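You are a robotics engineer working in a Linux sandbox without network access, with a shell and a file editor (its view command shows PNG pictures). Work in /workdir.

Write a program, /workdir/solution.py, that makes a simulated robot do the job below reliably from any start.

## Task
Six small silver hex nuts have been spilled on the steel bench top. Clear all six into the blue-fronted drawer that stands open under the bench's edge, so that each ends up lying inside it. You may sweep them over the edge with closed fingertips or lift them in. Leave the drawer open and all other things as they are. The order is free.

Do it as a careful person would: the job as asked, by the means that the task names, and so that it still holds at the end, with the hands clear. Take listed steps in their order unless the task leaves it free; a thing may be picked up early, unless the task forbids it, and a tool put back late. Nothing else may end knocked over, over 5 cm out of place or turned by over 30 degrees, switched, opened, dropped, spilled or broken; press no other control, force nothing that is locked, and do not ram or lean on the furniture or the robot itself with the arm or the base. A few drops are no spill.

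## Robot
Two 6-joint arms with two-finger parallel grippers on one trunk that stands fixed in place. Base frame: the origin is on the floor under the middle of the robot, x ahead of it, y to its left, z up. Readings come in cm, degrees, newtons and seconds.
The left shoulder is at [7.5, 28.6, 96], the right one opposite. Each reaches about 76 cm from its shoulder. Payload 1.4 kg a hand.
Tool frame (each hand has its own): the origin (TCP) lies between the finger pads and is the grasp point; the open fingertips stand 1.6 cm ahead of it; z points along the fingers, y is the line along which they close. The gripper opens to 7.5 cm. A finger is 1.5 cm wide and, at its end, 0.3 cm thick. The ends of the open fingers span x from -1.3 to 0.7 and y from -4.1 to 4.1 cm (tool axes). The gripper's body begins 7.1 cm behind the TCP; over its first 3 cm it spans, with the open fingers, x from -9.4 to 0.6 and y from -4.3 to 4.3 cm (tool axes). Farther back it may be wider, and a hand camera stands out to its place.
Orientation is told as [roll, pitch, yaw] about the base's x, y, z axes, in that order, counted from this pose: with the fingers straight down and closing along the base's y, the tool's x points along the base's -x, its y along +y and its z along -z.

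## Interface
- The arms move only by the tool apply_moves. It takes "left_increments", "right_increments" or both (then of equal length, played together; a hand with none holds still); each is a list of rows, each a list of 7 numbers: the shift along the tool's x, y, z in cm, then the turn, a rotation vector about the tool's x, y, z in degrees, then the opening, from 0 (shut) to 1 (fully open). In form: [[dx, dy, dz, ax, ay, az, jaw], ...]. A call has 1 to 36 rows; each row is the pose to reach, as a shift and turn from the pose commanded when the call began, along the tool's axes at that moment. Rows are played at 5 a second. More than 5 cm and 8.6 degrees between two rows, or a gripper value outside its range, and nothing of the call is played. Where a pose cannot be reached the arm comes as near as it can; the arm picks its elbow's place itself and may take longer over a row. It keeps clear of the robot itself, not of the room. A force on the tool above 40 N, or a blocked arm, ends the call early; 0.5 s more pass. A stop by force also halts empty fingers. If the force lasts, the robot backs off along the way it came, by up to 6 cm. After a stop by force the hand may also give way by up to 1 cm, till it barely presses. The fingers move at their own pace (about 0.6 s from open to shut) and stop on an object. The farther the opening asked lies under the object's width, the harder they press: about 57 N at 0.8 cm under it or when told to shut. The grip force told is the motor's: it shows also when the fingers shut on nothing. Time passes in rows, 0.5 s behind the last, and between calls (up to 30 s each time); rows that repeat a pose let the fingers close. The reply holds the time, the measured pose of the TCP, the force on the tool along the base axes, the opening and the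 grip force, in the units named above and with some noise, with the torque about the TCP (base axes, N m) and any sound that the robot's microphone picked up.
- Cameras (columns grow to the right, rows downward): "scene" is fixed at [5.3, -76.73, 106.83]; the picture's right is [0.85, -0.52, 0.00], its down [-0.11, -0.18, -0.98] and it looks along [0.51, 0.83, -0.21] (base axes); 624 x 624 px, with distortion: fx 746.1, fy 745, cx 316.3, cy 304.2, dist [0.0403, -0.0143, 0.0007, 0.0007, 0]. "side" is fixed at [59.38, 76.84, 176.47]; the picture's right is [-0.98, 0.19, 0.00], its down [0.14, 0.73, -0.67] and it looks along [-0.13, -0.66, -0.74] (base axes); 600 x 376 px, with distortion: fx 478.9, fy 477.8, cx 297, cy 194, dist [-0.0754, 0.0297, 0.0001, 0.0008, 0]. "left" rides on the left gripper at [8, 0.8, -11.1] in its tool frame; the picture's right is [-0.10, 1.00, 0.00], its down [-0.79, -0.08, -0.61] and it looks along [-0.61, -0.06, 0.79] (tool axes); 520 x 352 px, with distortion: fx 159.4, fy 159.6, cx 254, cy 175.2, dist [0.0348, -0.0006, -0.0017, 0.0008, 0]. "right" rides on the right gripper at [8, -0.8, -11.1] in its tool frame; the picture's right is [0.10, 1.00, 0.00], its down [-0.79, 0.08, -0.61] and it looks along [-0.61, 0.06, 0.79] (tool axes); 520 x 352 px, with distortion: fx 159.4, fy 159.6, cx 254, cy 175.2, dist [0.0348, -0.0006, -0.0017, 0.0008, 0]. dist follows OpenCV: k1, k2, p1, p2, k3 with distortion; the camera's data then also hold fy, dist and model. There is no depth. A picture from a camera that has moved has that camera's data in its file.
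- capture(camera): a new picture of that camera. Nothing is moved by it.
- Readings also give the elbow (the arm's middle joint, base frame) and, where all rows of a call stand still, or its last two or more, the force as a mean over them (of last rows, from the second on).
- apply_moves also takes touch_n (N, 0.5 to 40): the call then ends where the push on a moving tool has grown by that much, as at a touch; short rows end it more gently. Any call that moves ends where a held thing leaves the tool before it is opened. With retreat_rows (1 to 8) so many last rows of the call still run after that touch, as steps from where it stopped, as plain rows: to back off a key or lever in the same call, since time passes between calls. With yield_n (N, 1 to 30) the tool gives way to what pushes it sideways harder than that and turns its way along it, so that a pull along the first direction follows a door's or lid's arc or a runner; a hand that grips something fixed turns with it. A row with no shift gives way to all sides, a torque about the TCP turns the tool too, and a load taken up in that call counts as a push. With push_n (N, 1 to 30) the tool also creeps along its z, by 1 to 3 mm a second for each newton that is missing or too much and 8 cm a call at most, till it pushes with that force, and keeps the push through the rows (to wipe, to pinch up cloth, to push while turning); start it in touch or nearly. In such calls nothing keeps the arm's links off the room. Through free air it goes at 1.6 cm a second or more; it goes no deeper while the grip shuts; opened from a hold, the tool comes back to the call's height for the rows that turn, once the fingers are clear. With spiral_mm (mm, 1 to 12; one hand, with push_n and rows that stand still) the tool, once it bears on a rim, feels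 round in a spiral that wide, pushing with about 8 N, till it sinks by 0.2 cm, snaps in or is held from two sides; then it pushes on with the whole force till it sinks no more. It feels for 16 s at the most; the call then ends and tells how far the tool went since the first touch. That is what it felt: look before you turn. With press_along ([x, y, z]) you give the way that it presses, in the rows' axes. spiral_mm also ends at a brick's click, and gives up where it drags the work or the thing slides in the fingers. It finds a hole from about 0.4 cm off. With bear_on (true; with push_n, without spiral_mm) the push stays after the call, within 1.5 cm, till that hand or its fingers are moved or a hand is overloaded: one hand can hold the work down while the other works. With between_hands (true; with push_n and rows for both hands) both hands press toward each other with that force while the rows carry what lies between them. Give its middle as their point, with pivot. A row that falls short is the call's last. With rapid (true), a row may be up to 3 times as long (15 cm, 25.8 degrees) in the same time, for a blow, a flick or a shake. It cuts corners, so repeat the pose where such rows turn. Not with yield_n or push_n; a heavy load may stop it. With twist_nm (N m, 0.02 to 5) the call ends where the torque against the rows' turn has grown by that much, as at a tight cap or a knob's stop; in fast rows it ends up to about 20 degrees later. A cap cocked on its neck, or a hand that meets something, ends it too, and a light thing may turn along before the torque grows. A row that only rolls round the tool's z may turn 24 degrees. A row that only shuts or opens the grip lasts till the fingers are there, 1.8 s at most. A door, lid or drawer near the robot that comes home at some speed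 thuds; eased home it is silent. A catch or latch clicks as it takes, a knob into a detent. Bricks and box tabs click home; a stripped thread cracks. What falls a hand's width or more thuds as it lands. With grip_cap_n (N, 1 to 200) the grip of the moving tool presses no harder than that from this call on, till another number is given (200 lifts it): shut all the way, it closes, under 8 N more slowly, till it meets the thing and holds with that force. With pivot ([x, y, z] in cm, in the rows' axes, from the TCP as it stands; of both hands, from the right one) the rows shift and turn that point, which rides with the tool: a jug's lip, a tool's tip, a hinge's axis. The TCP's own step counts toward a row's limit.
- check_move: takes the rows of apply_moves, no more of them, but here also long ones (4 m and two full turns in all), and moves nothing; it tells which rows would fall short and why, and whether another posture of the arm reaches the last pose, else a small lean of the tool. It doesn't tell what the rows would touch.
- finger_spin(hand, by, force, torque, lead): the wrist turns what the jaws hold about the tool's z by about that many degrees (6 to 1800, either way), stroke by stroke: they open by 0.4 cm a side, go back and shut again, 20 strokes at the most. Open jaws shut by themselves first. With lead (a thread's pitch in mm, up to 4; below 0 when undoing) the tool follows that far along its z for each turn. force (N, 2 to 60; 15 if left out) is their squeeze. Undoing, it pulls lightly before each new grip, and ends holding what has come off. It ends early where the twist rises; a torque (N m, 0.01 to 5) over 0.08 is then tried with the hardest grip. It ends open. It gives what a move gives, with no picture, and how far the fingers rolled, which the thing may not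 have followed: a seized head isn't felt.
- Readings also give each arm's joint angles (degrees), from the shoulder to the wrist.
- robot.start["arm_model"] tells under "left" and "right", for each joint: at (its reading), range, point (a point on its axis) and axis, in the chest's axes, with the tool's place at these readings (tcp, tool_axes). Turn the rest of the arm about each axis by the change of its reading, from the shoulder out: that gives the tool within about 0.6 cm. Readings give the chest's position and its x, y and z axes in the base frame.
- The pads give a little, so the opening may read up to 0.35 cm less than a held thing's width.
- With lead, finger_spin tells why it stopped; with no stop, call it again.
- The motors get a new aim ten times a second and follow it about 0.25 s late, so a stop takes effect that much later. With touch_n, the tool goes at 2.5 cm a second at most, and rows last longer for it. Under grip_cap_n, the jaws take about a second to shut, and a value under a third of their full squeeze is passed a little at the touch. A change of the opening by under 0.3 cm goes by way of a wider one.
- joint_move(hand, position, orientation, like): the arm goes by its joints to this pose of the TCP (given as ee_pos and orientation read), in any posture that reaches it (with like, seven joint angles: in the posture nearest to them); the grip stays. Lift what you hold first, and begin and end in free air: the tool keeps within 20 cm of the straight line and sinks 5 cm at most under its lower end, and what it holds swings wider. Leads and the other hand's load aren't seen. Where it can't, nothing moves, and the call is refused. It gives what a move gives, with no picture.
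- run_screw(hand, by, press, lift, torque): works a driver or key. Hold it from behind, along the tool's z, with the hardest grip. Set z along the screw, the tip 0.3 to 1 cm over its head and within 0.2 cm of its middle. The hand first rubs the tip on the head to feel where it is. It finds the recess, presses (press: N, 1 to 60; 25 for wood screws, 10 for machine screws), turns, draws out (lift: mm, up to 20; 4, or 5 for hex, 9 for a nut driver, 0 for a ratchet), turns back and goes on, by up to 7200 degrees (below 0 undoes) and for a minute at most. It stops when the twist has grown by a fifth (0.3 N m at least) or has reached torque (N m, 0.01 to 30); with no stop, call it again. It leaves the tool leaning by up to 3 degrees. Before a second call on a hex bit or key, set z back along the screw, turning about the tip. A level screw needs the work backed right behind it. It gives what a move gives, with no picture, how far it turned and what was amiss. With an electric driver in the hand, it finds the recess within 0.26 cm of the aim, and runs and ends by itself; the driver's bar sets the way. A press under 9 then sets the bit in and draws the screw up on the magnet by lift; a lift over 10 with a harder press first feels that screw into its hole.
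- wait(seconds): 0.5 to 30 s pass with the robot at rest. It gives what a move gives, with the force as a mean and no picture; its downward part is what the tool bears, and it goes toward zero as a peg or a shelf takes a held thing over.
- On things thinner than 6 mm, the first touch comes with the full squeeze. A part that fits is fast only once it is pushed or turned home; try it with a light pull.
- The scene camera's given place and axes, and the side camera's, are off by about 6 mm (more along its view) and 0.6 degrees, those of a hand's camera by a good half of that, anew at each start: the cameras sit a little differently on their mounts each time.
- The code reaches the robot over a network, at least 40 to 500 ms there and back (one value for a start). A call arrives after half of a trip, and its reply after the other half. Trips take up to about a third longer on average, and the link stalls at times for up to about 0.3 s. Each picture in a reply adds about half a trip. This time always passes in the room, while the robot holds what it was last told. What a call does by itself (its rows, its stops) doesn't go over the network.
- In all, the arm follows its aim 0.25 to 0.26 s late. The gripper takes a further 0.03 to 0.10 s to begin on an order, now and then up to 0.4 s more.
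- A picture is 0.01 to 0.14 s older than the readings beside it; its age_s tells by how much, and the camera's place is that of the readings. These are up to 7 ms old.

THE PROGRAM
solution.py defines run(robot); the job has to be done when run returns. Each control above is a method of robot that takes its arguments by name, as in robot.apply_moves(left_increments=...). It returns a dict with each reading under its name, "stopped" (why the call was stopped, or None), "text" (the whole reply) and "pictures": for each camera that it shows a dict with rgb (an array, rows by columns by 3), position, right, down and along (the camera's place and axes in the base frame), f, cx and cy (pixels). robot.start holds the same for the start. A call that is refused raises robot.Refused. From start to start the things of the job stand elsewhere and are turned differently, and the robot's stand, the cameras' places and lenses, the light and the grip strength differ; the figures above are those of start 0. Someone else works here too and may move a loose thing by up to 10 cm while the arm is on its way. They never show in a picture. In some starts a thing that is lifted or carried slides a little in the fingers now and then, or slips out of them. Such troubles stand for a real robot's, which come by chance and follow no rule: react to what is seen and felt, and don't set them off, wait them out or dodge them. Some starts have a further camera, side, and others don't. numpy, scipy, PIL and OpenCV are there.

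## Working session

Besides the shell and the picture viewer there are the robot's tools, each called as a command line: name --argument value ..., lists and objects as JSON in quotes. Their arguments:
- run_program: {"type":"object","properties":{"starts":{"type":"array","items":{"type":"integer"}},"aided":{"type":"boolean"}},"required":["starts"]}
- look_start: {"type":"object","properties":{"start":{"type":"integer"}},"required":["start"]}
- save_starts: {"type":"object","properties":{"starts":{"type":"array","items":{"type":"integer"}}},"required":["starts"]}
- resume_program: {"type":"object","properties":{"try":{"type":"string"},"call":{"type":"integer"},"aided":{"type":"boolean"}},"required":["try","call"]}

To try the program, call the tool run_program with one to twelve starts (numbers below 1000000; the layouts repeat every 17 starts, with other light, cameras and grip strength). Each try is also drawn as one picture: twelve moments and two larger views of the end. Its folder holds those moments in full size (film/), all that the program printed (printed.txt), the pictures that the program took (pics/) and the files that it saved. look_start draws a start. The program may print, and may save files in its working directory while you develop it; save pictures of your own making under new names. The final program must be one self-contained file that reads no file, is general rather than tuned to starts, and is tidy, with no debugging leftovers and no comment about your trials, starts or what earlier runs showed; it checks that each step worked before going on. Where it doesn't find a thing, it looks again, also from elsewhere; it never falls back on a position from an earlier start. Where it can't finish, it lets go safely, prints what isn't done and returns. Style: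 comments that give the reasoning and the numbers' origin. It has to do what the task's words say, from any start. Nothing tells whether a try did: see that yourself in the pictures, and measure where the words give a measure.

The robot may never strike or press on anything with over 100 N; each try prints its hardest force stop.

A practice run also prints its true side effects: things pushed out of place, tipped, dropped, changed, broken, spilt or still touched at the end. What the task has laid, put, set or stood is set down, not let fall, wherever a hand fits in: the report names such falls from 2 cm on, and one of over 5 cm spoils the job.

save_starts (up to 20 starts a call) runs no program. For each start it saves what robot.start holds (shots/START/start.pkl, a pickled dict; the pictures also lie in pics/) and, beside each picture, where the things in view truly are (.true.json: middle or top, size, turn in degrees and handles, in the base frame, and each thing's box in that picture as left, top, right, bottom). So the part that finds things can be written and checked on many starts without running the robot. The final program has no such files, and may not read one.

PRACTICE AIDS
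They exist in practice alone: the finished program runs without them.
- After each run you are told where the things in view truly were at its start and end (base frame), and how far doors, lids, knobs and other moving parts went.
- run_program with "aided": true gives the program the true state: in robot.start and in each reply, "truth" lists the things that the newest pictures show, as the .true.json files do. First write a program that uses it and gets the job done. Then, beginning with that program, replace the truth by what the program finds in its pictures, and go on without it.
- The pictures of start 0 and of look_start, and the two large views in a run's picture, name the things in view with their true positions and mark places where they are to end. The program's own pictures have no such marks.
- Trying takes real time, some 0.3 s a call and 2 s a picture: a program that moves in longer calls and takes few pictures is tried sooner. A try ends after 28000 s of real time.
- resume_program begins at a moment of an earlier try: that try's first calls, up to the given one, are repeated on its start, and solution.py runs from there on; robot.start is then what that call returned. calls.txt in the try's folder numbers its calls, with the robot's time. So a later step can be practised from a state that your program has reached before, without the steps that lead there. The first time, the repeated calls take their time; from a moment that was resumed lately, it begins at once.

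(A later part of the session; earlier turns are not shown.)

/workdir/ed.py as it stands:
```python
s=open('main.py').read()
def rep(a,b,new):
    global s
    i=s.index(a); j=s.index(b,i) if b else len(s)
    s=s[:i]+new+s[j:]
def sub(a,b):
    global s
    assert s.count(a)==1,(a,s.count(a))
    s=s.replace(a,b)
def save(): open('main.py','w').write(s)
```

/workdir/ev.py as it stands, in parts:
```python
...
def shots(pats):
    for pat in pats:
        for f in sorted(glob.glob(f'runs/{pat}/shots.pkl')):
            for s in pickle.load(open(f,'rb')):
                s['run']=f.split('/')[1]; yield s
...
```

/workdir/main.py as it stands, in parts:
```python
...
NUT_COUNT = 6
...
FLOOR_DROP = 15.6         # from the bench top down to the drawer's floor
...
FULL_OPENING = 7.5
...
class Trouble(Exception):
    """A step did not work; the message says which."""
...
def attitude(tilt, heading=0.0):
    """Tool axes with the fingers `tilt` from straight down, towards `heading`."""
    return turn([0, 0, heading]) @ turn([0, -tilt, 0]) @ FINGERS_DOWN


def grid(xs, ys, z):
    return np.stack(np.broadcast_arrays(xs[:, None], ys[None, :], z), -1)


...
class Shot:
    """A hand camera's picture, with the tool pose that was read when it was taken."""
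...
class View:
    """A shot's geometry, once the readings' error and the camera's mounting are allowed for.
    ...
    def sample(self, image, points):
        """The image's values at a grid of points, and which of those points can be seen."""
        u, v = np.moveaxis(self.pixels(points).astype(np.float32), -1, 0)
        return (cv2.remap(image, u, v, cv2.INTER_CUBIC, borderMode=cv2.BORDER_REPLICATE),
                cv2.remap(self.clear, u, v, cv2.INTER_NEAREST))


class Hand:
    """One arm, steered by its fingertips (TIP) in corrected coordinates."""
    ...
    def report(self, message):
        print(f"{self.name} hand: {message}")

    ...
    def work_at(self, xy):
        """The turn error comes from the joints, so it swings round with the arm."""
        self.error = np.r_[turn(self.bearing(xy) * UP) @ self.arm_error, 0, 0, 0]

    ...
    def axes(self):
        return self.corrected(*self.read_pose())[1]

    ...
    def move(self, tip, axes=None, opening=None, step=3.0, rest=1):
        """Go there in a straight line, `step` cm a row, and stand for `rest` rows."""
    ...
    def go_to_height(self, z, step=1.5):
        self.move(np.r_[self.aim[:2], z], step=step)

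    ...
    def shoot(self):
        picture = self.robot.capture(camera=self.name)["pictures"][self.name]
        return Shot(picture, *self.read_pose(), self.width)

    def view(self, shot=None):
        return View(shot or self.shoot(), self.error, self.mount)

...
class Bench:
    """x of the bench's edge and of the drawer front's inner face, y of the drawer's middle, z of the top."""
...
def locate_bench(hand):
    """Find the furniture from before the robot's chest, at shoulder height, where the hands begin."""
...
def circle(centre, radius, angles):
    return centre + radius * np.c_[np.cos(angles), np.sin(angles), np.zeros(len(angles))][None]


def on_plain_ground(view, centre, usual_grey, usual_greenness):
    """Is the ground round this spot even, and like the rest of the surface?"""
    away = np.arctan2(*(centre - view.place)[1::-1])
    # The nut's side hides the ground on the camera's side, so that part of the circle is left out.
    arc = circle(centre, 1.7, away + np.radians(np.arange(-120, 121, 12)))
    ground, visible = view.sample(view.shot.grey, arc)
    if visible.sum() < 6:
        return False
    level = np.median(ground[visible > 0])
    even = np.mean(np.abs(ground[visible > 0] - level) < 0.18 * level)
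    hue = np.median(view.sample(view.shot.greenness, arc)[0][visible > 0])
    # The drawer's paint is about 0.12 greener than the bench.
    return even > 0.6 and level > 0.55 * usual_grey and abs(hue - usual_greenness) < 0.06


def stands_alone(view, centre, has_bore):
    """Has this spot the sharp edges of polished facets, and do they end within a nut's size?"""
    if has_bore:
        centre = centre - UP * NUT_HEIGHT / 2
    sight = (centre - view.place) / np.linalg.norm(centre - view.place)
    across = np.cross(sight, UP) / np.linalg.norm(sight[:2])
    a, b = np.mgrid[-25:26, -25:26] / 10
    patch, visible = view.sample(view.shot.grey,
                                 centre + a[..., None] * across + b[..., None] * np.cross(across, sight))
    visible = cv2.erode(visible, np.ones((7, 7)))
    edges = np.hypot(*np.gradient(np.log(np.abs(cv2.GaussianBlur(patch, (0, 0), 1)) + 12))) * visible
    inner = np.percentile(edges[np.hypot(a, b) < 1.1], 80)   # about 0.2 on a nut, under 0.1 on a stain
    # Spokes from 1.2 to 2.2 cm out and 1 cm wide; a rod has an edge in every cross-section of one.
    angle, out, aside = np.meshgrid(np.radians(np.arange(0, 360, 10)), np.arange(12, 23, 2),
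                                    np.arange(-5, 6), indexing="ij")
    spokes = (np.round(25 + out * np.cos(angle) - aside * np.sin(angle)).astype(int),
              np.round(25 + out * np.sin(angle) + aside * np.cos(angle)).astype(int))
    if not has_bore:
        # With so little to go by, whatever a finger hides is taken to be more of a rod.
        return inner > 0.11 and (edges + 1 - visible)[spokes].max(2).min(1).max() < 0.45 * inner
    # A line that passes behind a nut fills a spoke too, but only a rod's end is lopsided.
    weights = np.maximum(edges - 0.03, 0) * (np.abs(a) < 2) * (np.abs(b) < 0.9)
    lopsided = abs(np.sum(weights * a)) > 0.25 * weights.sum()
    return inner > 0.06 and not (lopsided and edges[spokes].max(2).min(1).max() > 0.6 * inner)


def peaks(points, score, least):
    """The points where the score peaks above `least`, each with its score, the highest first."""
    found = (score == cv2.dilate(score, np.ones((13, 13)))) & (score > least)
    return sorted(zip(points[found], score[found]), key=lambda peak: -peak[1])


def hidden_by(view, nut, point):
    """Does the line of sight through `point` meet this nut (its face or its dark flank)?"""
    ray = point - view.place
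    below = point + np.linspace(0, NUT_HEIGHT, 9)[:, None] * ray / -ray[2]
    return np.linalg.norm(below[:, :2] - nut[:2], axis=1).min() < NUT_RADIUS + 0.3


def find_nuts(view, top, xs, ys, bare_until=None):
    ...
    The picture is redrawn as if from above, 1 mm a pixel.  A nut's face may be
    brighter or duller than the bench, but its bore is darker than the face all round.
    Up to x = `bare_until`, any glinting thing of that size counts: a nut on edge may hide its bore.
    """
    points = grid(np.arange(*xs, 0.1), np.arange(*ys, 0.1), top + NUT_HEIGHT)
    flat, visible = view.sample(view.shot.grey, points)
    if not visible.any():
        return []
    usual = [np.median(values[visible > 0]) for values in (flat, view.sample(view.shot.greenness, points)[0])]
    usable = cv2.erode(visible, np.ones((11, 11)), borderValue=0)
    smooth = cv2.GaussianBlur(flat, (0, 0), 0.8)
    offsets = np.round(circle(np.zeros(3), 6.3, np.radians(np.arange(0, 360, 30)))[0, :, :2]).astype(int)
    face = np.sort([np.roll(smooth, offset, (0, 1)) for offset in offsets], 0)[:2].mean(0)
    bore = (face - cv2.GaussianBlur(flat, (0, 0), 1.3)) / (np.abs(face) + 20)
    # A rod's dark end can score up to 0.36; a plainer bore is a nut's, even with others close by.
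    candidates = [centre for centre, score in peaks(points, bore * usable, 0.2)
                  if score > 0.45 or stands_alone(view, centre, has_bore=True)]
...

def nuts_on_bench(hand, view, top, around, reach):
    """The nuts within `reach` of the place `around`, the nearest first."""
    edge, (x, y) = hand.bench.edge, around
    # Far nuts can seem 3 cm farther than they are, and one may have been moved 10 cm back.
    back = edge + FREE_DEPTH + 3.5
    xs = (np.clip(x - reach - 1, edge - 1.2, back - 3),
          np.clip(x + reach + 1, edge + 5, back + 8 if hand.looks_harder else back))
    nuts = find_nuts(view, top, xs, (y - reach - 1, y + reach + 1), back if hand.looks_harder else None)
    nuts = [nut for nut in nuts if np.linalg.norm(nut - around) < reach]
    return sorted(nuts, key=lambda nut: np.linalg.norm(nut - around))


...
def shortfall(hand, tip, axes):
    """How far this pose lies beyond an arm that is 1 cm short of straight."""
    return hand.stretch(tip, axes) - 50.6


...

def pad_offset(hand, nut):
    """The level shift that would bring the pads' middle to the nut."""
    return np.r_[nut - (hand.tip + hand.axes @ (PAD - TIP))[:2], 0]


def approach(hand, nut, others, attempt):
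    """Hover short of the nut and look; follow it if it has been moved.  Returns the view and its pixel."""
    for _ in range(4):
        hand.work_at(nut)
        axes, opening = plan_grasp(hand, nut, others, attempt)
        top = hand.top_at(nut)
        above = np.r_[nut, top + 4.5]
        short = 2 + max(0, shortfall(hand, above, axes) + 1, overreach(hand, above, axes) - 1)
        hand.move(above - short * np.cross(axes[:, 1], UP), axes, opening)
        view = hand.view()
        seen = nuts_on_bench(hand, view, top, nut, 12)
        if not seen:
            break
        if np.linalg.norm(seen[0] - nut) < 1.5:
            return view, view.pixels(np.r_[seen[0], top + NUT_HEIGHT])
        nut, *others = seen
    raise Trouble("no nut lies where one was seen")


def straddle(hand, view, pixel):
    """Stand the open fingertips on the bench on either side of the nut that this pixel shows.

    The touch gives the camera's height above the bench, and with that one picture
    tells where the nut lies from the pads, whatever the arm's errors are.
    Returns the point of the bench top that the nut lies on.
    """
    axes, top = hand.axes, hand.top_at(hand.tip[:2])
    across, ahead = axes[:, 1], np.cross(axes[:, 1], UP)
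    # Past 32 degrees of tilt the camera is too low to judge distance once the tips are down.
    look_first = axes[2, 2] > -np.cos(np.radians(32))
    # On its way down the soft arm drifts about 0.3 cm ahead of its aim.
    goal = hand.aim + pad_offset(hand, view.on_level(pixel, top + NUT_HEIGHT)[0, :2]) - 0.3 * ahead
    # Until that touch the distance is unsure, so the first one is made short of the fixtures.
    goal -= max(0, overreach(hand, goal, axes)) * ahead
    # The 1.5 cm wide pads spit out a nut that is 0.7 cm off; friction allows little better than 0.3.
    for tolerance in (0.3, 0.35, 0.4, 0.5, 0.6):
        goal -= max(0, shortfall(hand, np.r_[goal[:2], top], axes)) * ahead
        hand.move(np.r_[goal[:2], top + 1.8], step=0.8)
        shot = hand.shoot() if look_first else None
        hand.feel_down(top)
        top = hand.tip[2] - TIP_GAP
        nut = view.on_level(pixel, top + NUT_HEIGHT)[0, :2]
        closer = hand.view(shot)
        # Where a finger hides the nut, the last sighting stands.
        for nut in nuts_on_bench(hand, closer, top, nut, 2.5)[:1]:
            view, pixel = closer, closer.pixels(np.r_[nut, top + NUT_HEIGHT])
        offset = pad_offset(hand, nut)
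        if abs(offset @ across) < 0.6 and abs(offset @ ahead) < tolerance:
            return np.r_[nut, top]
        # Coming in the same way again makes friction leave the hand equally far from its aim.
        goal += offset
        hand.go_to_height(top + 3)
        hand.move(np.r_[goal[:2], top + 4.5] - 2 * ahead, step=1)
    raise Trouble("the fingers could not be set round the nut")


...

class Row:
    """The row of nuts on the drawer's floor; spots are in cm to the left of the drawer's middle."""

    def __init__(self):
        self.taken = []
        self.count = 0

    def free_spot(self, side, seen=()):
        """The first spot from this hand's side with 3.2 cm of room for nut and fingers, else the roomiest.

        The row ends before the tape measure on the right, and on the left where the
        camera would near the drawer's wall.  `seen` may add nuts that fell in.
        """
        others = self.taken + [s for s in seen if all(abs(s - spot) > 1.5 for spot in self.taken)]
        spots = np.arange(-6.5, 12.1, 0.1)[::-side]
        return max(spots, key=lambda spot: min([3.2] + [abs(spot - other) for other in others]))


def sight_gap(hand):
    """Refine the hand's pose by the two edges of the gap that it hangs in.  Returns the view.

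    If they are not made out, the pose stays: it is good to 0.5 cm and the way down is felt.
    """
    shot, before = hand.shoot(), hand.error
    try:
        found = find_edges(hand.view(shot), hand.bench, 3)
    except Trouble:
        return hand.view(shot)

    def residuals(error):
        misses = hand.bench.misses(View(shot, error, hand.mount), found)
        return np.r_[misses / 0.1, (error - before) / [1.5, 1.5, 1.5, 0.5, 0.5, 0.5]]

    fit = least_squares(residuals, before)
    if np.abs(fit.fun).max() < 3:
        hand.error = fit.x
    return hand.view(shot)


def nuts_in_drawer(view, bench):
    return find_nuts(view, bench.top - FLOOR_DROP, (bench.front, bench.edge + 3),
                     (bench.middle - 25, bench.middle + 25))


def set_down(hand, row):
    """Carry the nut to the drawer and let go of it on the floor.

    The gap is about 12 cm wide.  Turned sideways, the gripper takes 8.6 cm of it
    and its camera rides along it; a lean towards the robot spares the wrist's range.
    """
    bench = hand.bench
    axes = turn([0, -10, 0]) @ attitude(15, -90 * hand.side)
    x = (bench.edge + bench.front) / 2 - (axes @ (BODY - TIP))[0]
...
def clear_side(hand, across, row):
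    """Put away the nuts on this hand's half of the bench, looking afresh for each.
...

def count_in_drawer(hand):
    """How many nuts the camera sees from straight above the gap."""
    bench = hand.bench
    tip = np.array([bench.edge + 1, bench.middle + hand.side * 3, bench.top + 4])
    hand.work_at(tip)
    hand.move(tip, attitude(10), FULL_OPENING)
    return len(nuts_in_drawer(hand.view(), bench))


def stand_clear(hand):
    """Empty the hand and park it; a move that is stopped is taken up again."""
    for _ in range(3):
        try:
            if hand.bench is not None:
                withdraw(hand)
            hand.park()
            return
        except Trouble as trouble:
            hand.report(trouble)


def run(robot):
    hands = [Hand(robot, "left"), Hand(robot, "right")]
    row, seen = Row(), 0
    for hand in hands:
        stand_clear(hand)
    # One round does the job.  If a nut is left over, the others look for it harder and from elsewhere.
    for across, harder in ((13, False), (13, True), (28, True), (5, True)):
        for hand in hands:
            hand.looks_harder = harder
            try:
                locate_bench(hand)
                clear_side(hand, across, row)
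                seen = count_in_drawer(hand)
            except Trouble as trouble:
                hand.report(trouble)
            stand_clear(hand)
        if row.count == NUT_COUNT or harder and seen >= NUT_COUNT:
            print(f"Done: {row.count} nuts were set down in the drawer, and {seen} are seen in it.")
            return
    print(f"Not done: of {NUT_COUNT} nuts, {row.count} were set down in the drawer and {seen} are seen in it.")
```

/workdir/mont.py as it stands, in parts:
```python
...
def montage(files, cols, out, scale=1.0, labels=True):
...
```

View /workdir/v/a.png

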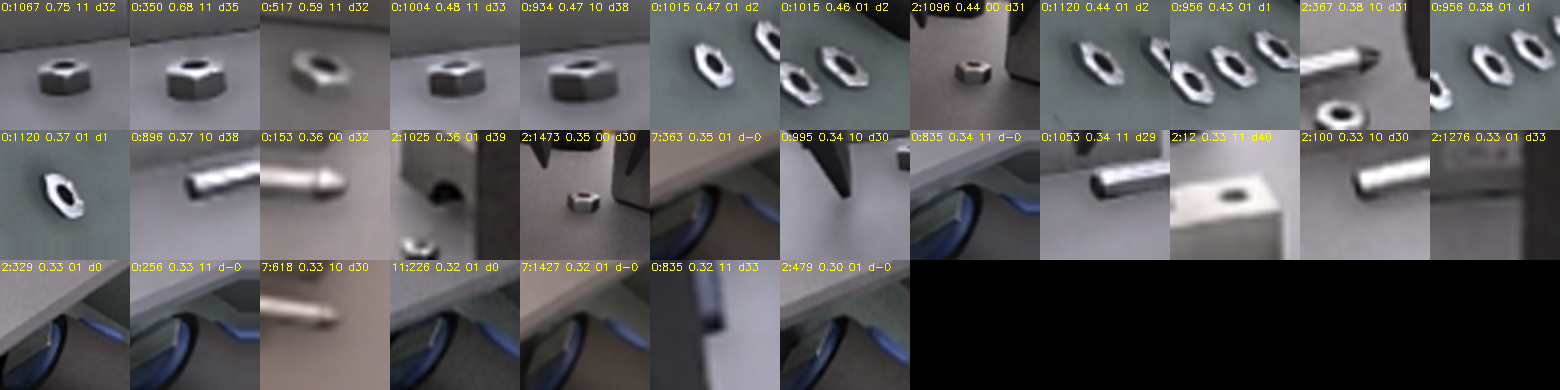

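```bash
cd /workdir && cp main.py main_v3pre.py && python3 - <<'E'
from ed import *
import ed
rep('def on_plain_ground(','def stands_alone(','''def ground_round(view, image, centre):
    """The image's values on the visible ground round this spot."""
    away = np.arctan2(*(centre - view.place)[1::-1])
    # The nut's side hides the ground on the camera's side, so that part of the circle is left out.
    values, visible = view.sample(image, circle(centre, 1.7, away + np.radians(np.arange(-120, 121, 12))))
    return values[visible > 0]


def on_even_ground(view, centre, usual_grey):
    """Is the ground round this spot even, and not much darker than the rest of the surface?"""
    ground = ground_round(view, view.shot.grey, centre)
    level = np.median(ground)
    return np.mean(np.abs(ground - level) < 0.18 * level) > 0.6 and level > 0.55 * usual_grey


''')
rep('    usual = [np.median(values[visible','def nuts_on_bench(','''    usual_grey = np.median(flat[visible > 0])
    usual_hue = np.median(view.sample(view.shot.greenness, points)[0][visible > 0])
    usable = cv2.erode(visible, np.ones((11, 11)), borderValue=0)
    smooth = cv2.GaussianBlur(flat, (0, 0), 0.8)
    offsets = np.round(circle(np.zeros(3), 6.3, np.radians(np.arange(0, 360, 30)))[0, :, :2]).astype(int)
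    face = np.sort([np.roll(smooth, offset, (0, 1)) for offset in offsets], 0)[:2].mean(0)
    bores = (face - cv2.GaussianBlur(flat, (0, 0), 1.3)) / (np.abs(face) + 20)
    candidates = peaks(points, bores * usable, 0.2)
    if bare_until is not None:
        edges = view.sample(np.hypot(*np.gradient(view.shot.lightness)), points)[0] * visible
        glints = peaks(points, cv2.GaussianBlur(edges, (0, 0), 5) * usable, 0.08)
        candidates += [(centre, 0) for centre, _ in glints if centre[0] < bare_until]
    nuts = []
    for centre, bore in candidates:
        hue = ground_round(view, view.shot.greenness, centre)
        # The drawer's paint is about 0.12 greener than the bench: that tells which of them it lies on.
        if len(hue) < 6 or abs(np.median(hue) - usual_hue) > 0.06:
            continue
        if any(hidden_by(view, nut, centre) for nut in nuts):
            continue
        # A rod's dark end can score up to 0.38; a plainer bore is a nut's, whatever stands close by.
        if bore > 0.45 or on_even_ground(view, centre, usual_grey) and stands_alone(view, centre, bore > 0):
            nuts.append(centre)
    return [nut[:2] for nut in nuts]


''')
sub('''        above = np.r_[nut, top + 4.5]
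''','''        above = np.r_[nut, top + (8 if camera_is_low(axes) else 4.5)]
''')
sub('''def pad_offset(''','''def camera_is_low(axes):
    """Past 32 degrees of tilt the camera rides under 7 cm above the fingertips and sees nuts edge-on."""
    return axes[2, 2] > -np.cos(np.radians(32))


def pad_offset(''')
sub('''    # Past 32 degrees of tilt the camera is too low to judge distance once the tips are down.
    look_first = axes[2, 2] > -np.cos(np.radians(32))
''','')
sub('''        shot = hand.shoot() if look_first else None
''','''        shot = hand.shoot() if camera_is_low(axes) else None
''')
sub('''        goal += offset
        hand.go_to_height(top + 3)
''','''        goal += offset
        if shortfall(hand, np.r_[goal[:2], top], axes) > 1:
            raise Trouble("a nut lies beyond this arm's reach")
        hand.go_to_height(top + 3)
''')
save()
E
python3 ev.py '019*'; python3 ev.py '00*' '011*' '012*' '013*' '017*' | tail -1; cat main.py dev.py > solution.py; grep -n "" runs/019_start11/calls.txt | sed -n 212,220p | cut -c1-150
```

```text
589 shots tp 639 fp 20 miss 28
212:212 352.5 s capture
213:213 354.8 s apply_moves
214:214 355.3 s capture
215:215 357.0 s apply_moves
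216:216 360.6 s apply_moves
217:217 362.0 s apply_moves
218:218 363.3 s apply_moves
219:219 366.6 s apply_moves
220:220 367.1 s captureTraceback (most recent call last):
  File "/workdir/ev.py", line 27, in <module>
    tag=f"{s['run'][1:3]}/{s['run'][9:]}:{s['n']} {[w for w in s['who'] if w in('survey','approach','straddle','pick')][0][:3]}"
                                                   ~~~~~~~~~~~~~~~~~~~~~~~~~~~~~~~~~~~~~~~~~~~~~~~~~~~~~~~~~~~~~~~~~~~~^^^
IndexError: list index out of range
```

```bash
cd /workdir && sed -i "s/if w in('survey','approach','straddle','pick')\]\[0\]\[:3\]/if w in('survey','approach','straddle','pick')][:1]/" ev.py && python3 ev.py '00*' '011*' '012*' '013*' '017*' | tail -1; cp main.py /tmp/new.py; cp main_v3pre.py main.py;  python3 ev.py '00*' '011*' '012*' '013*' '017*' | tail -1; cp /tmp/new.py main.py; python3 ev.py '00*' '011*' '012*' '013*' '017*' | tail -1
cat > cases.py <<'E'

CASES={(35,0):dict(left=[(30.5,11),(27,3),(28,28)],right=[(33,-6,5),(28.5,-21),(27.5,-13)]),
       (35,5):dict(left=[(32,23),(27,2.5),(29,12)],right=[(30,-7,10),(28,-15),(27,-28)]),
       (40,-5):dict(left=[(26,10,-10),(27.5,24),(29,18)],right=[(28,-6,10),(27.5,-22),(26,-14)]),
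       (35,-5):dict(left=[(31,17),(29,10),(28,27)],right=[(33,-6,5),(28.5,-14),(28,-30)])}
E
cat main.py exp2.py cases.py dev.py > solution.py
```

```text
1139 shots tp 2302 fp 39 miss 48
1139 shots tp 2302 fp 39 miss 48
1139 shots tp 2302 fp 39 miss 48
```

View /workdir/v/a.png

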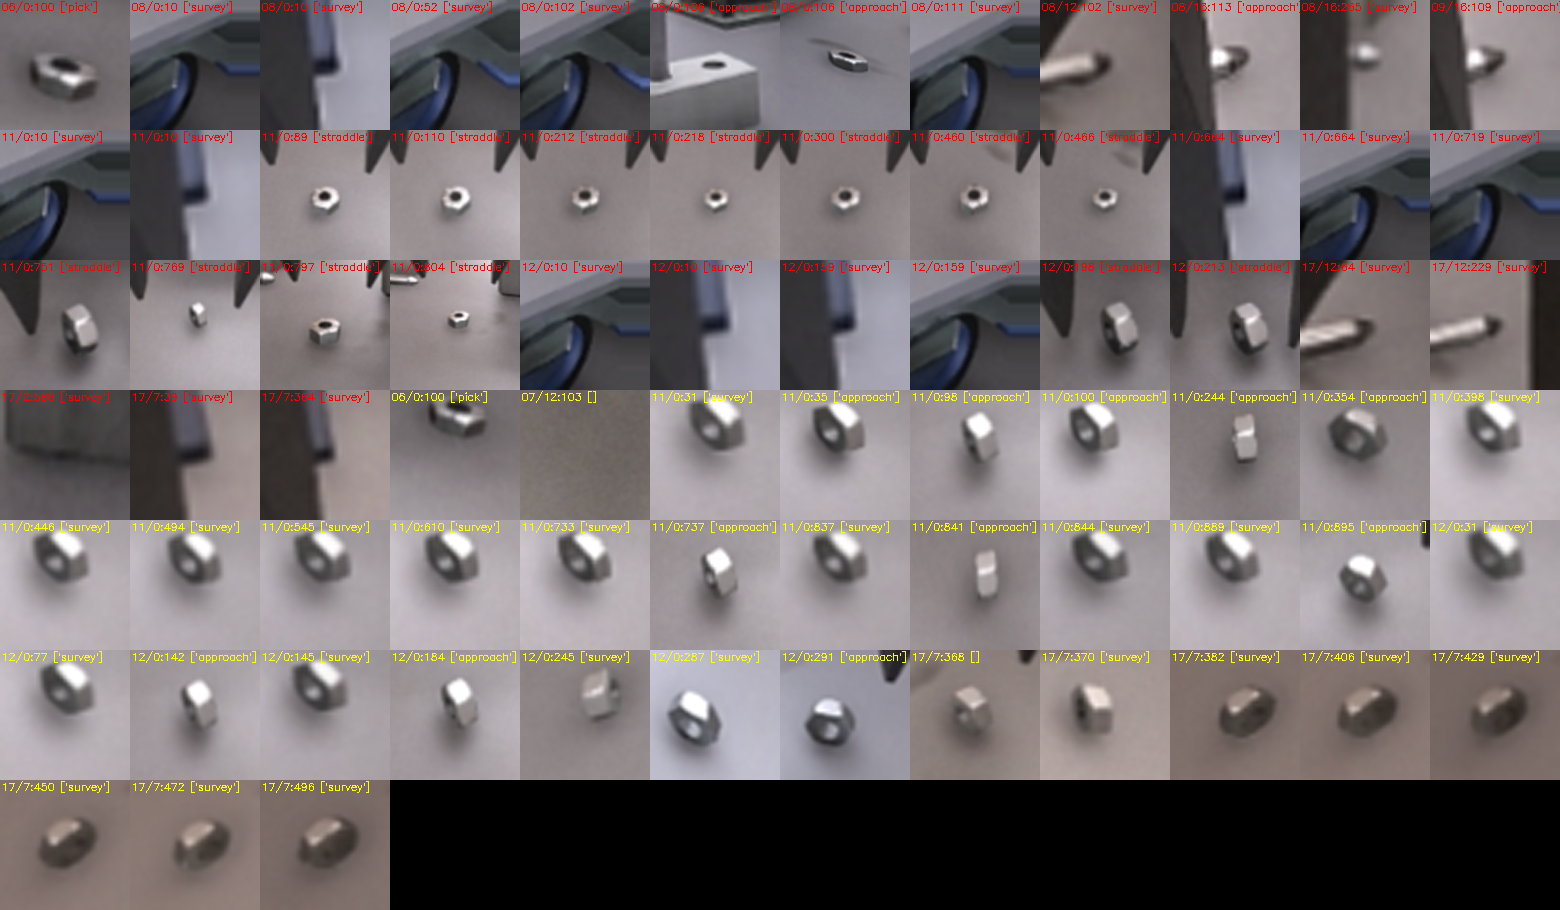

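run_program --starts '[11,2,0,7]' --aided true

```text
start 11: the program ran to its end; ended at 1059 s after 624 calls; force stops 0; side effects: none; picture: runs/020_start11/film.png
truly, at the start (base frame, cm): nut middle [37.7, -4.4, 82.4], turned -28.0 degrees; left bench drawer top [45.0, 0.0, 66.4], turned -90.0 degrees; nut middle [59.0, -8.5, 82.4], turned -16.0 degrees; nut middle [41.9, -9.3, 82.4], turned -49.0 degrees; nut middle [58.0, 9.4, 82.4], turned 34.0 degrees; nut middle [57.1, 3.9, 82.4], turned 120.0 degrees; nut middle [49.1, 14.2, 82.4], turned -137.0 degrees; tape measure middle [33.0, -14.0, 69.7], turned -70.0 degrees; left bench drawer middle [35.6, 0.0, 70.0], slid to 16.0 (shut 0.0, open 38.0); socket middle [44.0, -12.0, 67.8], turned -90.0 degrees; flat screwdriver middle [39.0, 12.0, 67.9], turned -93.0 degrees; torch middle [54.0, -13.0, 68.6], turned -80.0 degrees; locating pin middle [65.4, 2.5, 82.6], turned -176.0 degrees; pliers middle [47.2, 11.8, 67.2], turned -85.0 degrees; engine block middle [73.0, -21.0, 89.0], turned -86.0 degrees; locating pin middle [71.0, 6.6, 86.8], turned -90.0 degrees
truly, at the end (base frame, cm): nut middle [30.6, -4.1, 66.8], turned 24.0 degrees; left bench drawer top [45.0, 0.0, 66.4], turned -90.0 degrees; nut middle [30.4, -8.2, 66.8], turned 42.0 degrees; nut middle [30.6, 6.1, 66.8], turned -86.0 degrees; nut middle [30.4, 12.5, 66.8], turned -28.0 degrees; nut middle [30.5, 9.5, 66.8], turned 59.0 degrees; nut middle [30.6, 2.9, 66.8], turned 153.0 degrees; tape measure middle [33.0, -14.0, 69.7], turned -70.0 degrees; flat screwdriver middle [39.0, 12.0, 67.9], turned -93.0 degrees; socket middle [44.0, -12.0, 67.8], turned -90.0 degrees; pliers middle [47.3, 11.8,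 67.2], turned -85.0 degrees
truly, parts that move: left bench drawer slides from 0 (shut) to 380 (open) mm: 160 at the start, 159.7 to 160 on the way, 159.7 at the end
Done: 6 nuts were set down in the drawer, and 6 are seen in it.

start 2: the program ran to its end; ended at 750 s after 577 calls; force stops 0; side effects: none; picture: runs/020_start2/film.png
truly, at the start (base frame, cm): nut middle [46.2, 6.4, 82.4], turned -4.0 degrees; nut middle [53.7, -10.7, 82.4], turned -7.0 degrees; nut middle [45.7, 17.5, 82.4], turned 36.0 degrees; nut middle [45.9, -5.3, 82.4], turned -135.0 degrees; nut middle [50.9, 7.1, 82.4], turned 136.0 degrees; nut middle [57.9, 8.1, 82.4], turned 150.0 degrees; tape measure middle [33.0, -9.0, 69.7], turned -70.0 degrees; left bench drawer middle [35.6, 5.0, 70.0], slid to 16.0 (shut 0.0, open 38.0); flat screwdriver middle [39.0, 17.0, 67.9], turned -93.0 degrees; locating pin middle [65.4, 7.5, 82.6], turned -176.0 degrees; locating pin middle [71.0, 15.4, 86.8], turned -90.0 degrees; locating pin middle [71.0, 11.6, 86.8], turned -90.0 degrees; locating pin middle [71.0, 19.1, 86.8], turned -90.0 degrees; engine block middle [73.0, -16.0, 89.0], turned -86.0 degrees; pin block middle [71.0, 13.5, 83.7], turned -90.0 degrees
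truly, at the end (base frame, cm): nut middle [30.3, 14.2, 66.8], turned -49.0 degrees; nut middle [30.6, 1.4, 66.8], turned 58.0 degrees; nut middle [29.9, 6.0, 66.8], turned -17.0 degrees; nut middle [30.4, -2.3, 66.8], turned -94.0 degrees; nut middle [30.2, 10.8, 66.8], turned 94.0 degrees; nut middle [30.3, 17.0, 66.8], turned 91.0 degrees; flat screwdriver middle [39.0, 17.0, 67.9], turned -93.0 degrees; tape measure middle [33.0, -9.0, 69.7], turned -70.0 degrees; left bench drawer middle [35.6, 5.0, 70.0], slid to 15.97 (shut 0.0, open 38.0)
truly, parts that move: left bench drawer slides from 0 (shut) to 380 (open) mm: 160 at the start, 159.7 to 160 on the way, 159.7 at the end
Done: 6 nuts were set down in the drawer, and 6 are seen in it.

start 0: the program ran to its end; ended at 1039 s after 622 calls; force stops 0; side effects: none; picture: runs/020_start0/film.png
truly, at the start (base frame, cm): nut middle [64.1, -14.6, 82.4], turned 67.0 degrees; left bench drawer top [50.0, -5.0, 66.4], turned -90.0 degrees; nut middle [63.3, -26.8, 82.4], turned 128.0 degrees; nut middle [53.4, -16.4, 82.4], turned 39.0 degrees; nut middle [56.7, -9.6, 82.4], turned -60.0 degrees; nut middle [47.2, 5.3, 82.4], turned 145.0 degrees; nut middle [51.7, 9.6, 82.4], turned 152.0 degrees; left bench drawer middle [40.6, -5.0, 70.0], slid to 16.0 (shut 0.0, open 38.0); tape measure middle [38.0, -19.0, 69.7], turned -70.0 degrees; flat screwdriver middle [44.0, 7.0, 67.9], turned -93.0 degrees; pliers middle [52.2, 6.8, 67.2], turned -85.0 degrees; socket middle [49.0, -17.0, 67.8], turned -90.0 degrees
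truly, at the end (base frame, cm): nut middle [35.7, -8.9, 66.8], turned 147.0 degrees; left bench drawer top [50.0, -5.0, 66.4], turned -90.0 degrees; nut middle [35.6, -11.8, 66.8], turned -152.0 degrees; nut middle [35.8, -6.0, 66.8], turned 117.0 degrees; nut middle [35.8, -2.6, 66.8], turned 7.0 degrees; nut middle [35.4, 7.7, 66.8], turned 93.0 degrees; nut middle [35.4, 4.6, 66.8], turned 93.0 degrees; tape measure middle [38.0, -19.0, 69.7], turned -70.0 degrees; socket middle [49.0, -17.0, 67.8], turned -90.0 degrees; left bench drawer middle [40.6, -5.0, 70.0], slid to 15.97 (shut 0.0, open 38.0); flat screwdriver middle [44.0, 7.0, 67.9], turned -93.0 degrees
truly, parts that move: left bench drawer slides from 0 (shut) to 380 (open) mm: 160 at the start, 159.7 to 160 on the way, 159.7 at the end; cradle lock lever turns from 0 (shut) to 80 (open) degrees: 0 at the start, 0 to 0 on the way, 0 at the end
Done: 6 nuts were set down in the drawer, and 6 are seen in it.

start 7: the program ran to its end; ended at 1120 s after 680 calls; force stops 0; side effects: none; picture: runs/020_start7/film.png
truly, at the start (base frame, cm): nut middle [48.4, 0.1, 82.4], turned 171.0 degrees; left bench drawer top [45.0, -5.0, 66.4], turned -90.0 degrees; nut middle [48.3, -13.4, 82.4], turned 17.0 degrees; nut middle [56.5, -3.8, 82.4], turned 174.0 degrees; nut middle [41.6, -11.0, 82.4], turned -74.0 degrees; nut middle [50.7, -9.3, 82.4], turned 39.0 degrees; nut middle [49.7, 7.7, 82.4], turned -120.0 degrees; left bench drawer middle [35.6, -5.0, 70.0], slid to 16.0 (shut 0.0, open 38.0); tape measure middle [33.0, -19.0, 69.7], turned -70.0 degrees; socket middle [44.0, -17.0, 67.8], turned -90.0 degrees; flat screwdriver middle [39.0, 7.0, 67.9], turned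 -93.0 degrees
truly, at the end (base frame, cm): nut middle [30.6, 0.7, 66.8], turned 125.0 degrees; left bench drawer top [45.0, -5.0, 66.4], turned -90.0 degrees; nut middle [30.4, -11.6, 66.8], turned 87.0 degrees; nut middle [30.5, 7.7, 66.8], turned 114.0 degrees; nut middle [30.4, -8.6, 66.8], turned -9.0 degrees; nut middle [30.5, -5.6, 66.8], turned 86.0 degrees; nut middle [30.4, 4.4, 66.8], turned -179.0 degrees; tape measure middle [33.0, -19.0, 69.7], turned -70.0 degrees; socket middle [44.0, -17.0, 67.8], turned -90.0 degrees; left bench drawer middle [35.6, -5.0, 70.0], slid to 15.97 (shut 0.0, open 38.0); flat screwdriver middle [39.0, 7.0, 67.9], turned -93.0 degrees
truly, parts that move: left bench drawer slides from 0 (shut) to 380 (open) mm: 160 at the start, 159.7 to 160 on the way, 159.7 at the end; cradle lock lever turns from 0 (shut) to 80 (open) degrees: 0 at the start, 0 to 0 on the way, 0 at the end
right hand: no nut lies where one was seen
right hand: no nut lies where one was seen
Done: 6 nuts were set down in the drawer, and 6 are seen in it.
```

```bash
cd /workdir; python3 st.py '020*' | sed "s/hand out of reach, approached as far as the arm can//; s/the arm is stretched; //" | cut -c1-220; for s in 11 2 0 7; do echo == $s; awk '/^REAL/{f=1} f' runs/020_start$s/dev.txt | grep "SURVEY\|BENCH" | cut -c1-130; done
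```

```text
020_start0 F13 l2/t16/w1.53 l3/t20/w1.53 r3/t16/w1.69 r3/t28/w1.74 
     <pick TROUBLE 254 the fingers did not shut on a nut> r4/t32/w1.51 
  REAL 293 l3/t47/w1.51 l1/t47/w1.51 C2 r2/t36/w1.51 r2/t46/w1.51 r2/t46/w1.74 r1/t46/w1.74 C6
020_start11 F15 l2/t24/w1.52 l3/t16/w1.52 l3/t32/w1.76 r3/t16/w1.52 r2/t34/w1.72 
  REAL 253 l3/t32/w1.52 l2/t47/w1.76 l2/t47/w1.52 C3 r2/t44/w1.72 C4 l1/t44/w1.52 C5 r2/t47/w1.52 C6
020_start2 F16 
     <MOUNT None> l2/t16/w1.52 l2/t16/w1.72 l2/t18/w1.68 
     <MOUNT None> r2/t16/w1.52 r3/t20/w1.72 
     <!! 226 None ["right : row 1 (row 1: the arm can't take that pose from this posture; short by 0.0 cm> 
  REAL 234 l3/t30/w1.52 l2/t46/w1.72 l2/t46/w1.52 l2/t44/w1.88 C4 r3/t46/w1.52 r2/t45/w1.72 C6
020_start7 F14 l2/t22/w1.74 l2/t16/w1.74 l2/t43/w1.74 r2/t16/w1.71 r2/t16/w1.53 r3/t16/w1.53 
  REAL 265 l3/t47/w1.74 l2/t47/w1.75 l2/t45/w1.74 C3 r1/t46/w1.5 
     <pick TROUBLE 493 no nut lies where one was seen> 
     <pick TROUBLE 500 no nut lies where one was seen> C4 C4 r2/t47/w1.75 C5 C5 r2/t44/w1.53 C6
== 11
BENCH left [34.46 22.5  -0.76 82.17] [ 4.31 -0.67  2.35]
SURVEY 265 left [[58.4, 9.1], [66.7, 9.5], [65.5, 27.3]]
SURVEY 317 left [[66.1, 9.6], [64.8, 26.9]]
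SURVEY 369 left [[66.1, 9.6]]
SURVEY 423 left []
BENCH right [34.85 23.   -0.52 82.14] [-0.74 -1.16 -0.41]
SURVEY 437 right [[63.3, -20.5]]
SURVEY 494 right []
BENCH left [34.5  22.56 -0.77 82.1 ] [ 4.32 -0.66  2.39]
SURVEY 510 left [[62.0, 2.1], [67.6, -5.0]]
SURVEY 552 left [[67.5, -5.0]]
BENCH right [34.68 22.87 -0.5  82.22] [-0.68 -0.83 -0.39]
SURVEY 568 right [[68.5, -6.5]]
== 2
BENCH left [34.15 22.34  5.04 82.11] [ 2.09 -2.14 -1.13]
SURVEY 246 left [[57.2, 8.1], [61.3, 6.7], [63.4, 15.9], [66.4, 27.5], [63.1, -8.5]]
SURVEY 301 left [[61.8, 6.6], [63.9, 15.9]]
SURVEY 357 left [[64.0, 15.9], [66.6, 27.7], [63.5, -8.9]]
SURVEY 412 left [[66.6, 27.7], [63.5, -9.0]]
SURVEY 467 left [[63.5, -8.9]]
BENCH right [34.62 22.64  5.21 82.03] [-3.19 -1.7   1.36]
SURVEY 481 right [[64.3, -9.1]]
SURVEY 535 right [[63.7, -9.2]]
== 0
BENCH left [40.16 28.3  -3.88 82.07] [-2.54 -2.05  1.15]
SURVEY 305 left [[66.3, 6.5], [39.8, -6.2], [71.0, 17.3], [67.7, 19.9], [68.0, -7.1]]
SURVEY 364 left [[40.0, -7.5], [69.5, 20.2]]
SURVEY 407 left [[40.0, -7.6]]
BENCH right [39.85 27.93 -3.63 82.21] [-2.27  1.37 -3.84]
SURVEY 421 right [[65.3, -27.3], [70.8, -9.5], [69.0, -17.9], [71.6, -26.9]]
SURVEY 474 right [[69.8, -9.7], [68.0, -17.8], [70.5, -26.4]]
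SURVEY 528 right [[69.5, -9.9], [69.8, -26.2]]
SURVEY 582 right [[69.8, -26.2]]
== 7
BENCH left [34.64 22.84 -4.43 82.04] [-0.76 -0.31  1.58]
SURVEY 277 left [[66.3, 12.6], [64.6, 5.5], [63.2, 22.7], [67.0, -7.2]]
SURVEY 330 left [[65.1, 5.3], [65.8, 13.2]]
SURVEY 383 left [[67.0, 12.5]]
SURVEY 436 left []
BENCH right [34.43 22.6  -4.81 81.99] [-1.59  0.39 -2.8 ]
SURVEY 450 right [[63.2, -18.2]]
SURVEY 491 right [[66.8, -11.1]]
SURVEY 498 right [[66.7, -10.8]]
SURVEY 505 right []
BENCH left [34.9  23.06 -4.44 81.95] [-0.75 -0.91  1.48]
SURVEY 521 left []
BENCH right [34.76 22.86 -4.85 81.95] [-1.67 -0.44 -2.73]
SURVEY 537 right [[67.6, -10.9]]
SURVEY 595 right []
BENCH left [34.93 23.08 -4.44 81.99] [-0.8  -1.1   1.48]
SURVEY 611 left []
BENCH right [34.73 22.86 -4.95 81.93] [-1.69 -0.31 -2.72]
SURVEY 627 right [[64.5, -35.5]]
```

```bash
cd /workdir && grep -h "Done\|Not done" runs/01[4-9]*/printed.txt runs/02*/printed.txt | sort | uniq -c; cat > c6.py <<'E'
from ev import *
ims=[]
for s in shots(sys.argv[1:]):
    if 'count_in_drawer' not in s['who']: continue
    sh=M.Shot(s['pic'],s['tcp'],s['axes'],s['width']); v=M.View(sh,s['error'],s['mount']); b=M.Bench(**s['bench'])
    P=M.grid(b.edge+np.arange(3,-12,-.1),b.middle+np.arange(20,-20,-.1),b.top-15.6)
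    im=np.clip(v.sample(sh.rgb,P)[0],0,255).astype(np.uint8)[:,:,::-1].copy()
    for r in (40,100): im[r,::6]=(0,0,255)
    cv2.putText(im,f"{s['run'][9:]} {s['hand']}",(2,145),0,.4,(0,255,255),1); ims.append(im)
montage(ims[:24],4,'v/a.png')
E
python3 c6.py '018*'
```

```text
     35 Done: 6 nuts were set down in the drawer, and 6 are seen in it.
      1 Not done: of 6 nuts, 3 were set down in the drawer and 3 are seen in it.
      1 Not done: of 6 nuts, 4 were set down in the drawer and 4 are seen in it.
      2 Not done: of 6 nuts, 5 were set down in the drawer and 5 are seen in it.
```

View /workdir/v/a.png

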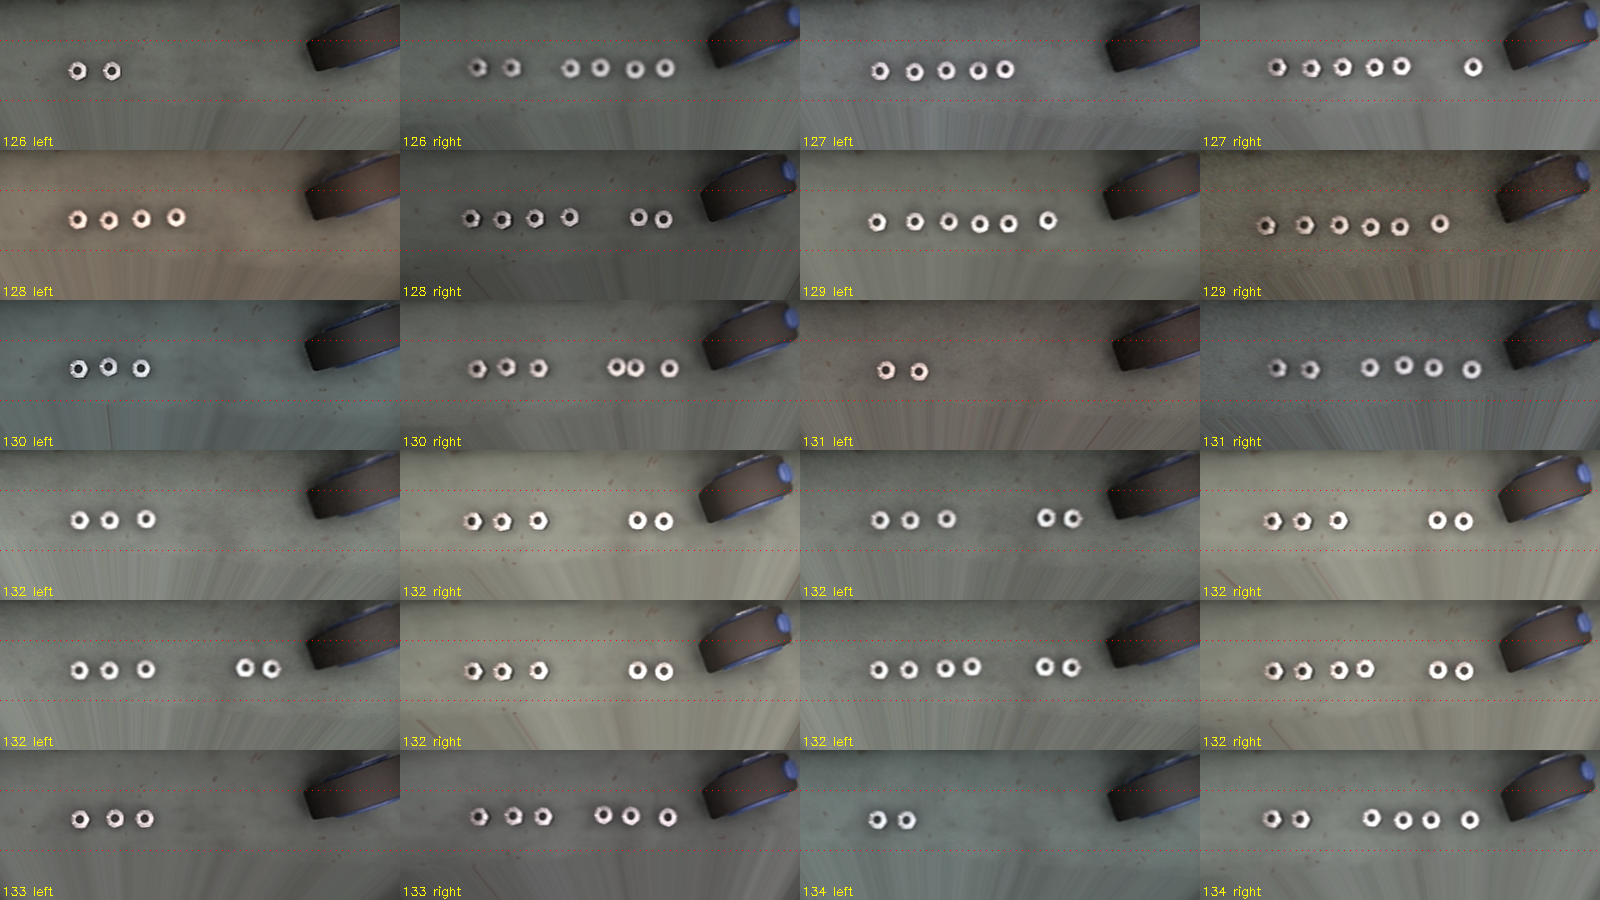

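```bash
cd /workdir && cat > c7.py <<'E'
from ev import *
R={}
for s in shots(sys.argv[1:]):
    if 'count_in_drawer' not in s['who']: continue
    sh=M.Shot(s['pic'],s['tcp'],s['axes'],s['width']); v=M.View(sh,s['error'],s['mount']); b=M.Bench(**s['bench'])
    spots=np.arange(-17,17,.1); P=M.grid(np.arange(b.front+4,b.edge,.1),b.middle+spots,b.top-15.6)
    L=v.sample(sh.lightness,P)[0]; d=np.abs(L-np.median(L))
    for k in (10,15):
      o=cv2.morphologyEx(d,cv2.MORPH_OPEN,np.ones((k,k))).max(0)
      R.setdefault((k,'floor max'),[]).append(o[spots>-8].max()); R.setdefault((k,'tape'),[]).append(o[(spots<-11.5)&(spots>-13)].min())
      for th in (.22,.26,.3,.35): R.setdefault((k,th),[]).append(max(spots[o>th],default=-99))
for k,x in R.items(): print(k,len(x),np.percentile(x,[0,1,5,50,95,99,100]))
E
python3 c7.py '013*' '014*' '016*' '018*' '020*'
```

```text
(10, 'floor max') 100 [0.07 0.08 0.09 0.13 0.2  0.22 0.22]
(10, 'tape') 100 [0.53 0.55 0.62 0.94 1.06 1.09 1.14]
(10, 0.22) 100 [-10.3 -10.   -9.8  -9.2  -8.4  -8.2  -8.1]
(10, 0.26) 100 [-10.5  -10.2  -10.    -9.45  -8.7   -8.6   -8.6 ]
(10, 0.3) 100 [-10.6 -10.3 -10.2  -9.6  -8.9  -8.8  -8.8]
(10, 0.35) 100 [-10.8 -10.5 -10.4  -9.8  -9.1  -9.   -9. ]
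(15, 'floor max') 100 [0.05 0.05 0.07 0.12 0.17 0.2  0.21]
(15, 'tape') 100 [0.51 0.54 0.61 0.91 1.04 1.06 1.08]
(15, 0.22) 100 [-10.5 -10.2 -10.   -9.4  -8.5  -8.4  -8.2]
(15, 0.26) 100 [-10.6 -10.4 -10.2  -9.6  -8.8  -8.8  -8.7]
(15, 0.3) 100 [-10.8 -10.5 -10.3  -9.8  -9.   -9.   -8.9]
(15, 0.35) 100 [-10.9  -10.7  -10.5   -9.9   -9.29  -9.2   -9.2 ]
```

```bash
cd /workdir && python3 - <<'E'
from ed import *
rep('class Row:','def sight_gap(','''class Row:
    """The row of nuts on the drawer's floor; spots are in cm to the left of the drawer's middle."""

    def __init__(self):
        self.taken = []       # spots that a hand has been down to
        self.clutter = []     # spots where the drawer's own contents lie
        self.count = 0        # nuts set down
        self.seen = 0         # nuts seen at the last look into the drawer

    def free_spot(self, side, lying=()):
        """The first spot from this hand's side with 3.2 cm of room for nut and fingers, else the roomiest.

        `lying` may add nuts that fell in.
        """
        fallen = [nut for nut in lying if all(abs(nut - spot) > 1.5 for spot in self.taken)]
        others = np.array(self.taken + self.clutter + fallen)
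        spots = np.arange(-12, 12.1, 0.1)[::-side]    # farther out, the camera would near the drawer's wall
        return max(spots, key=lambda spot: np.abs(spot - others).min(initial=3.2))


''')
rep('def count_in_drawer(','def stand_clear(','')
sub('''def set_down(hand, row):''','''def inspect_drawer(hand, row):
    """Look straight down into the gap: count the nuts, and note where larger things lie."""
    bench = hand.bench
    tip = np.array([bench.edge + 1, bench.middle + hand.side * 3, bench.top + 4])
    hand.work_at(tip)
    hand.move(tip, attitude(10), FULL_OPENING)
    view = hand.view()
    row.seen = len(nuts_in_drawer(view, bench))
    spots = np.arange(-17, 17, 0.1)
    strip = grid(np.arange(bench.front + 4, bench.edge, 0.1), bench.middle + spots, bench.top - FLOOR_DROP)
    lightness = view.sample(view.shot.lightness, strip)[0]
    # Shade alters the floor's lightness by about 0.2.  Patches under 1.2 cm wide, like a nut's rim, drop out.
    odd = (np.abs(lightness - np.median(lightness)) > 0.35).astype(np.uint8)
    row.clutter = list(spots[cv2.morphologyEx(odd, cv2.MORPH_OPEN, np.ones((12, 12))).any(0)])


def set_down(hand, row):''')
rep('def run(robot):',None,'''def run(robot):
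    hands = [Hand(robot, "left"), Hand(robot, "right")]
    row = Row()
    for hand in hands:
        stand_clear(hand)
    # One round does the job.  If a nut is left over, the others look for it harder and from elsewhere.
    for across, harder in ((13, False), (13, True), (28, True), (5, True)):
        for hand in hands:
            hand.looks_harder = harder
            try:
                locate_bench(hand)
                inspect_drawer(hand, row)
                clear_side(hand, across, row)
                inspect_drawer(hand, row)
            except Trouble as trouble:
                hand.report(trouble)
            stand_clear(hand)
        if row.count == NUT_COUNT or harder and row.seen >= NUT_COUNT:
            print(f"Done: {row.count} nuts were set down in the drawer, and {row.seen} are seen in it.")
            return
    print(f"Not done: of {NUT_COUNT} nuts, {row.count} were set down in the drawer "
          f"and {row.seen} are seen in it.")
''')
save()
E
cat main.py dev.py > solution.py; python3 -c "import main"
```

```text
(no output)
```

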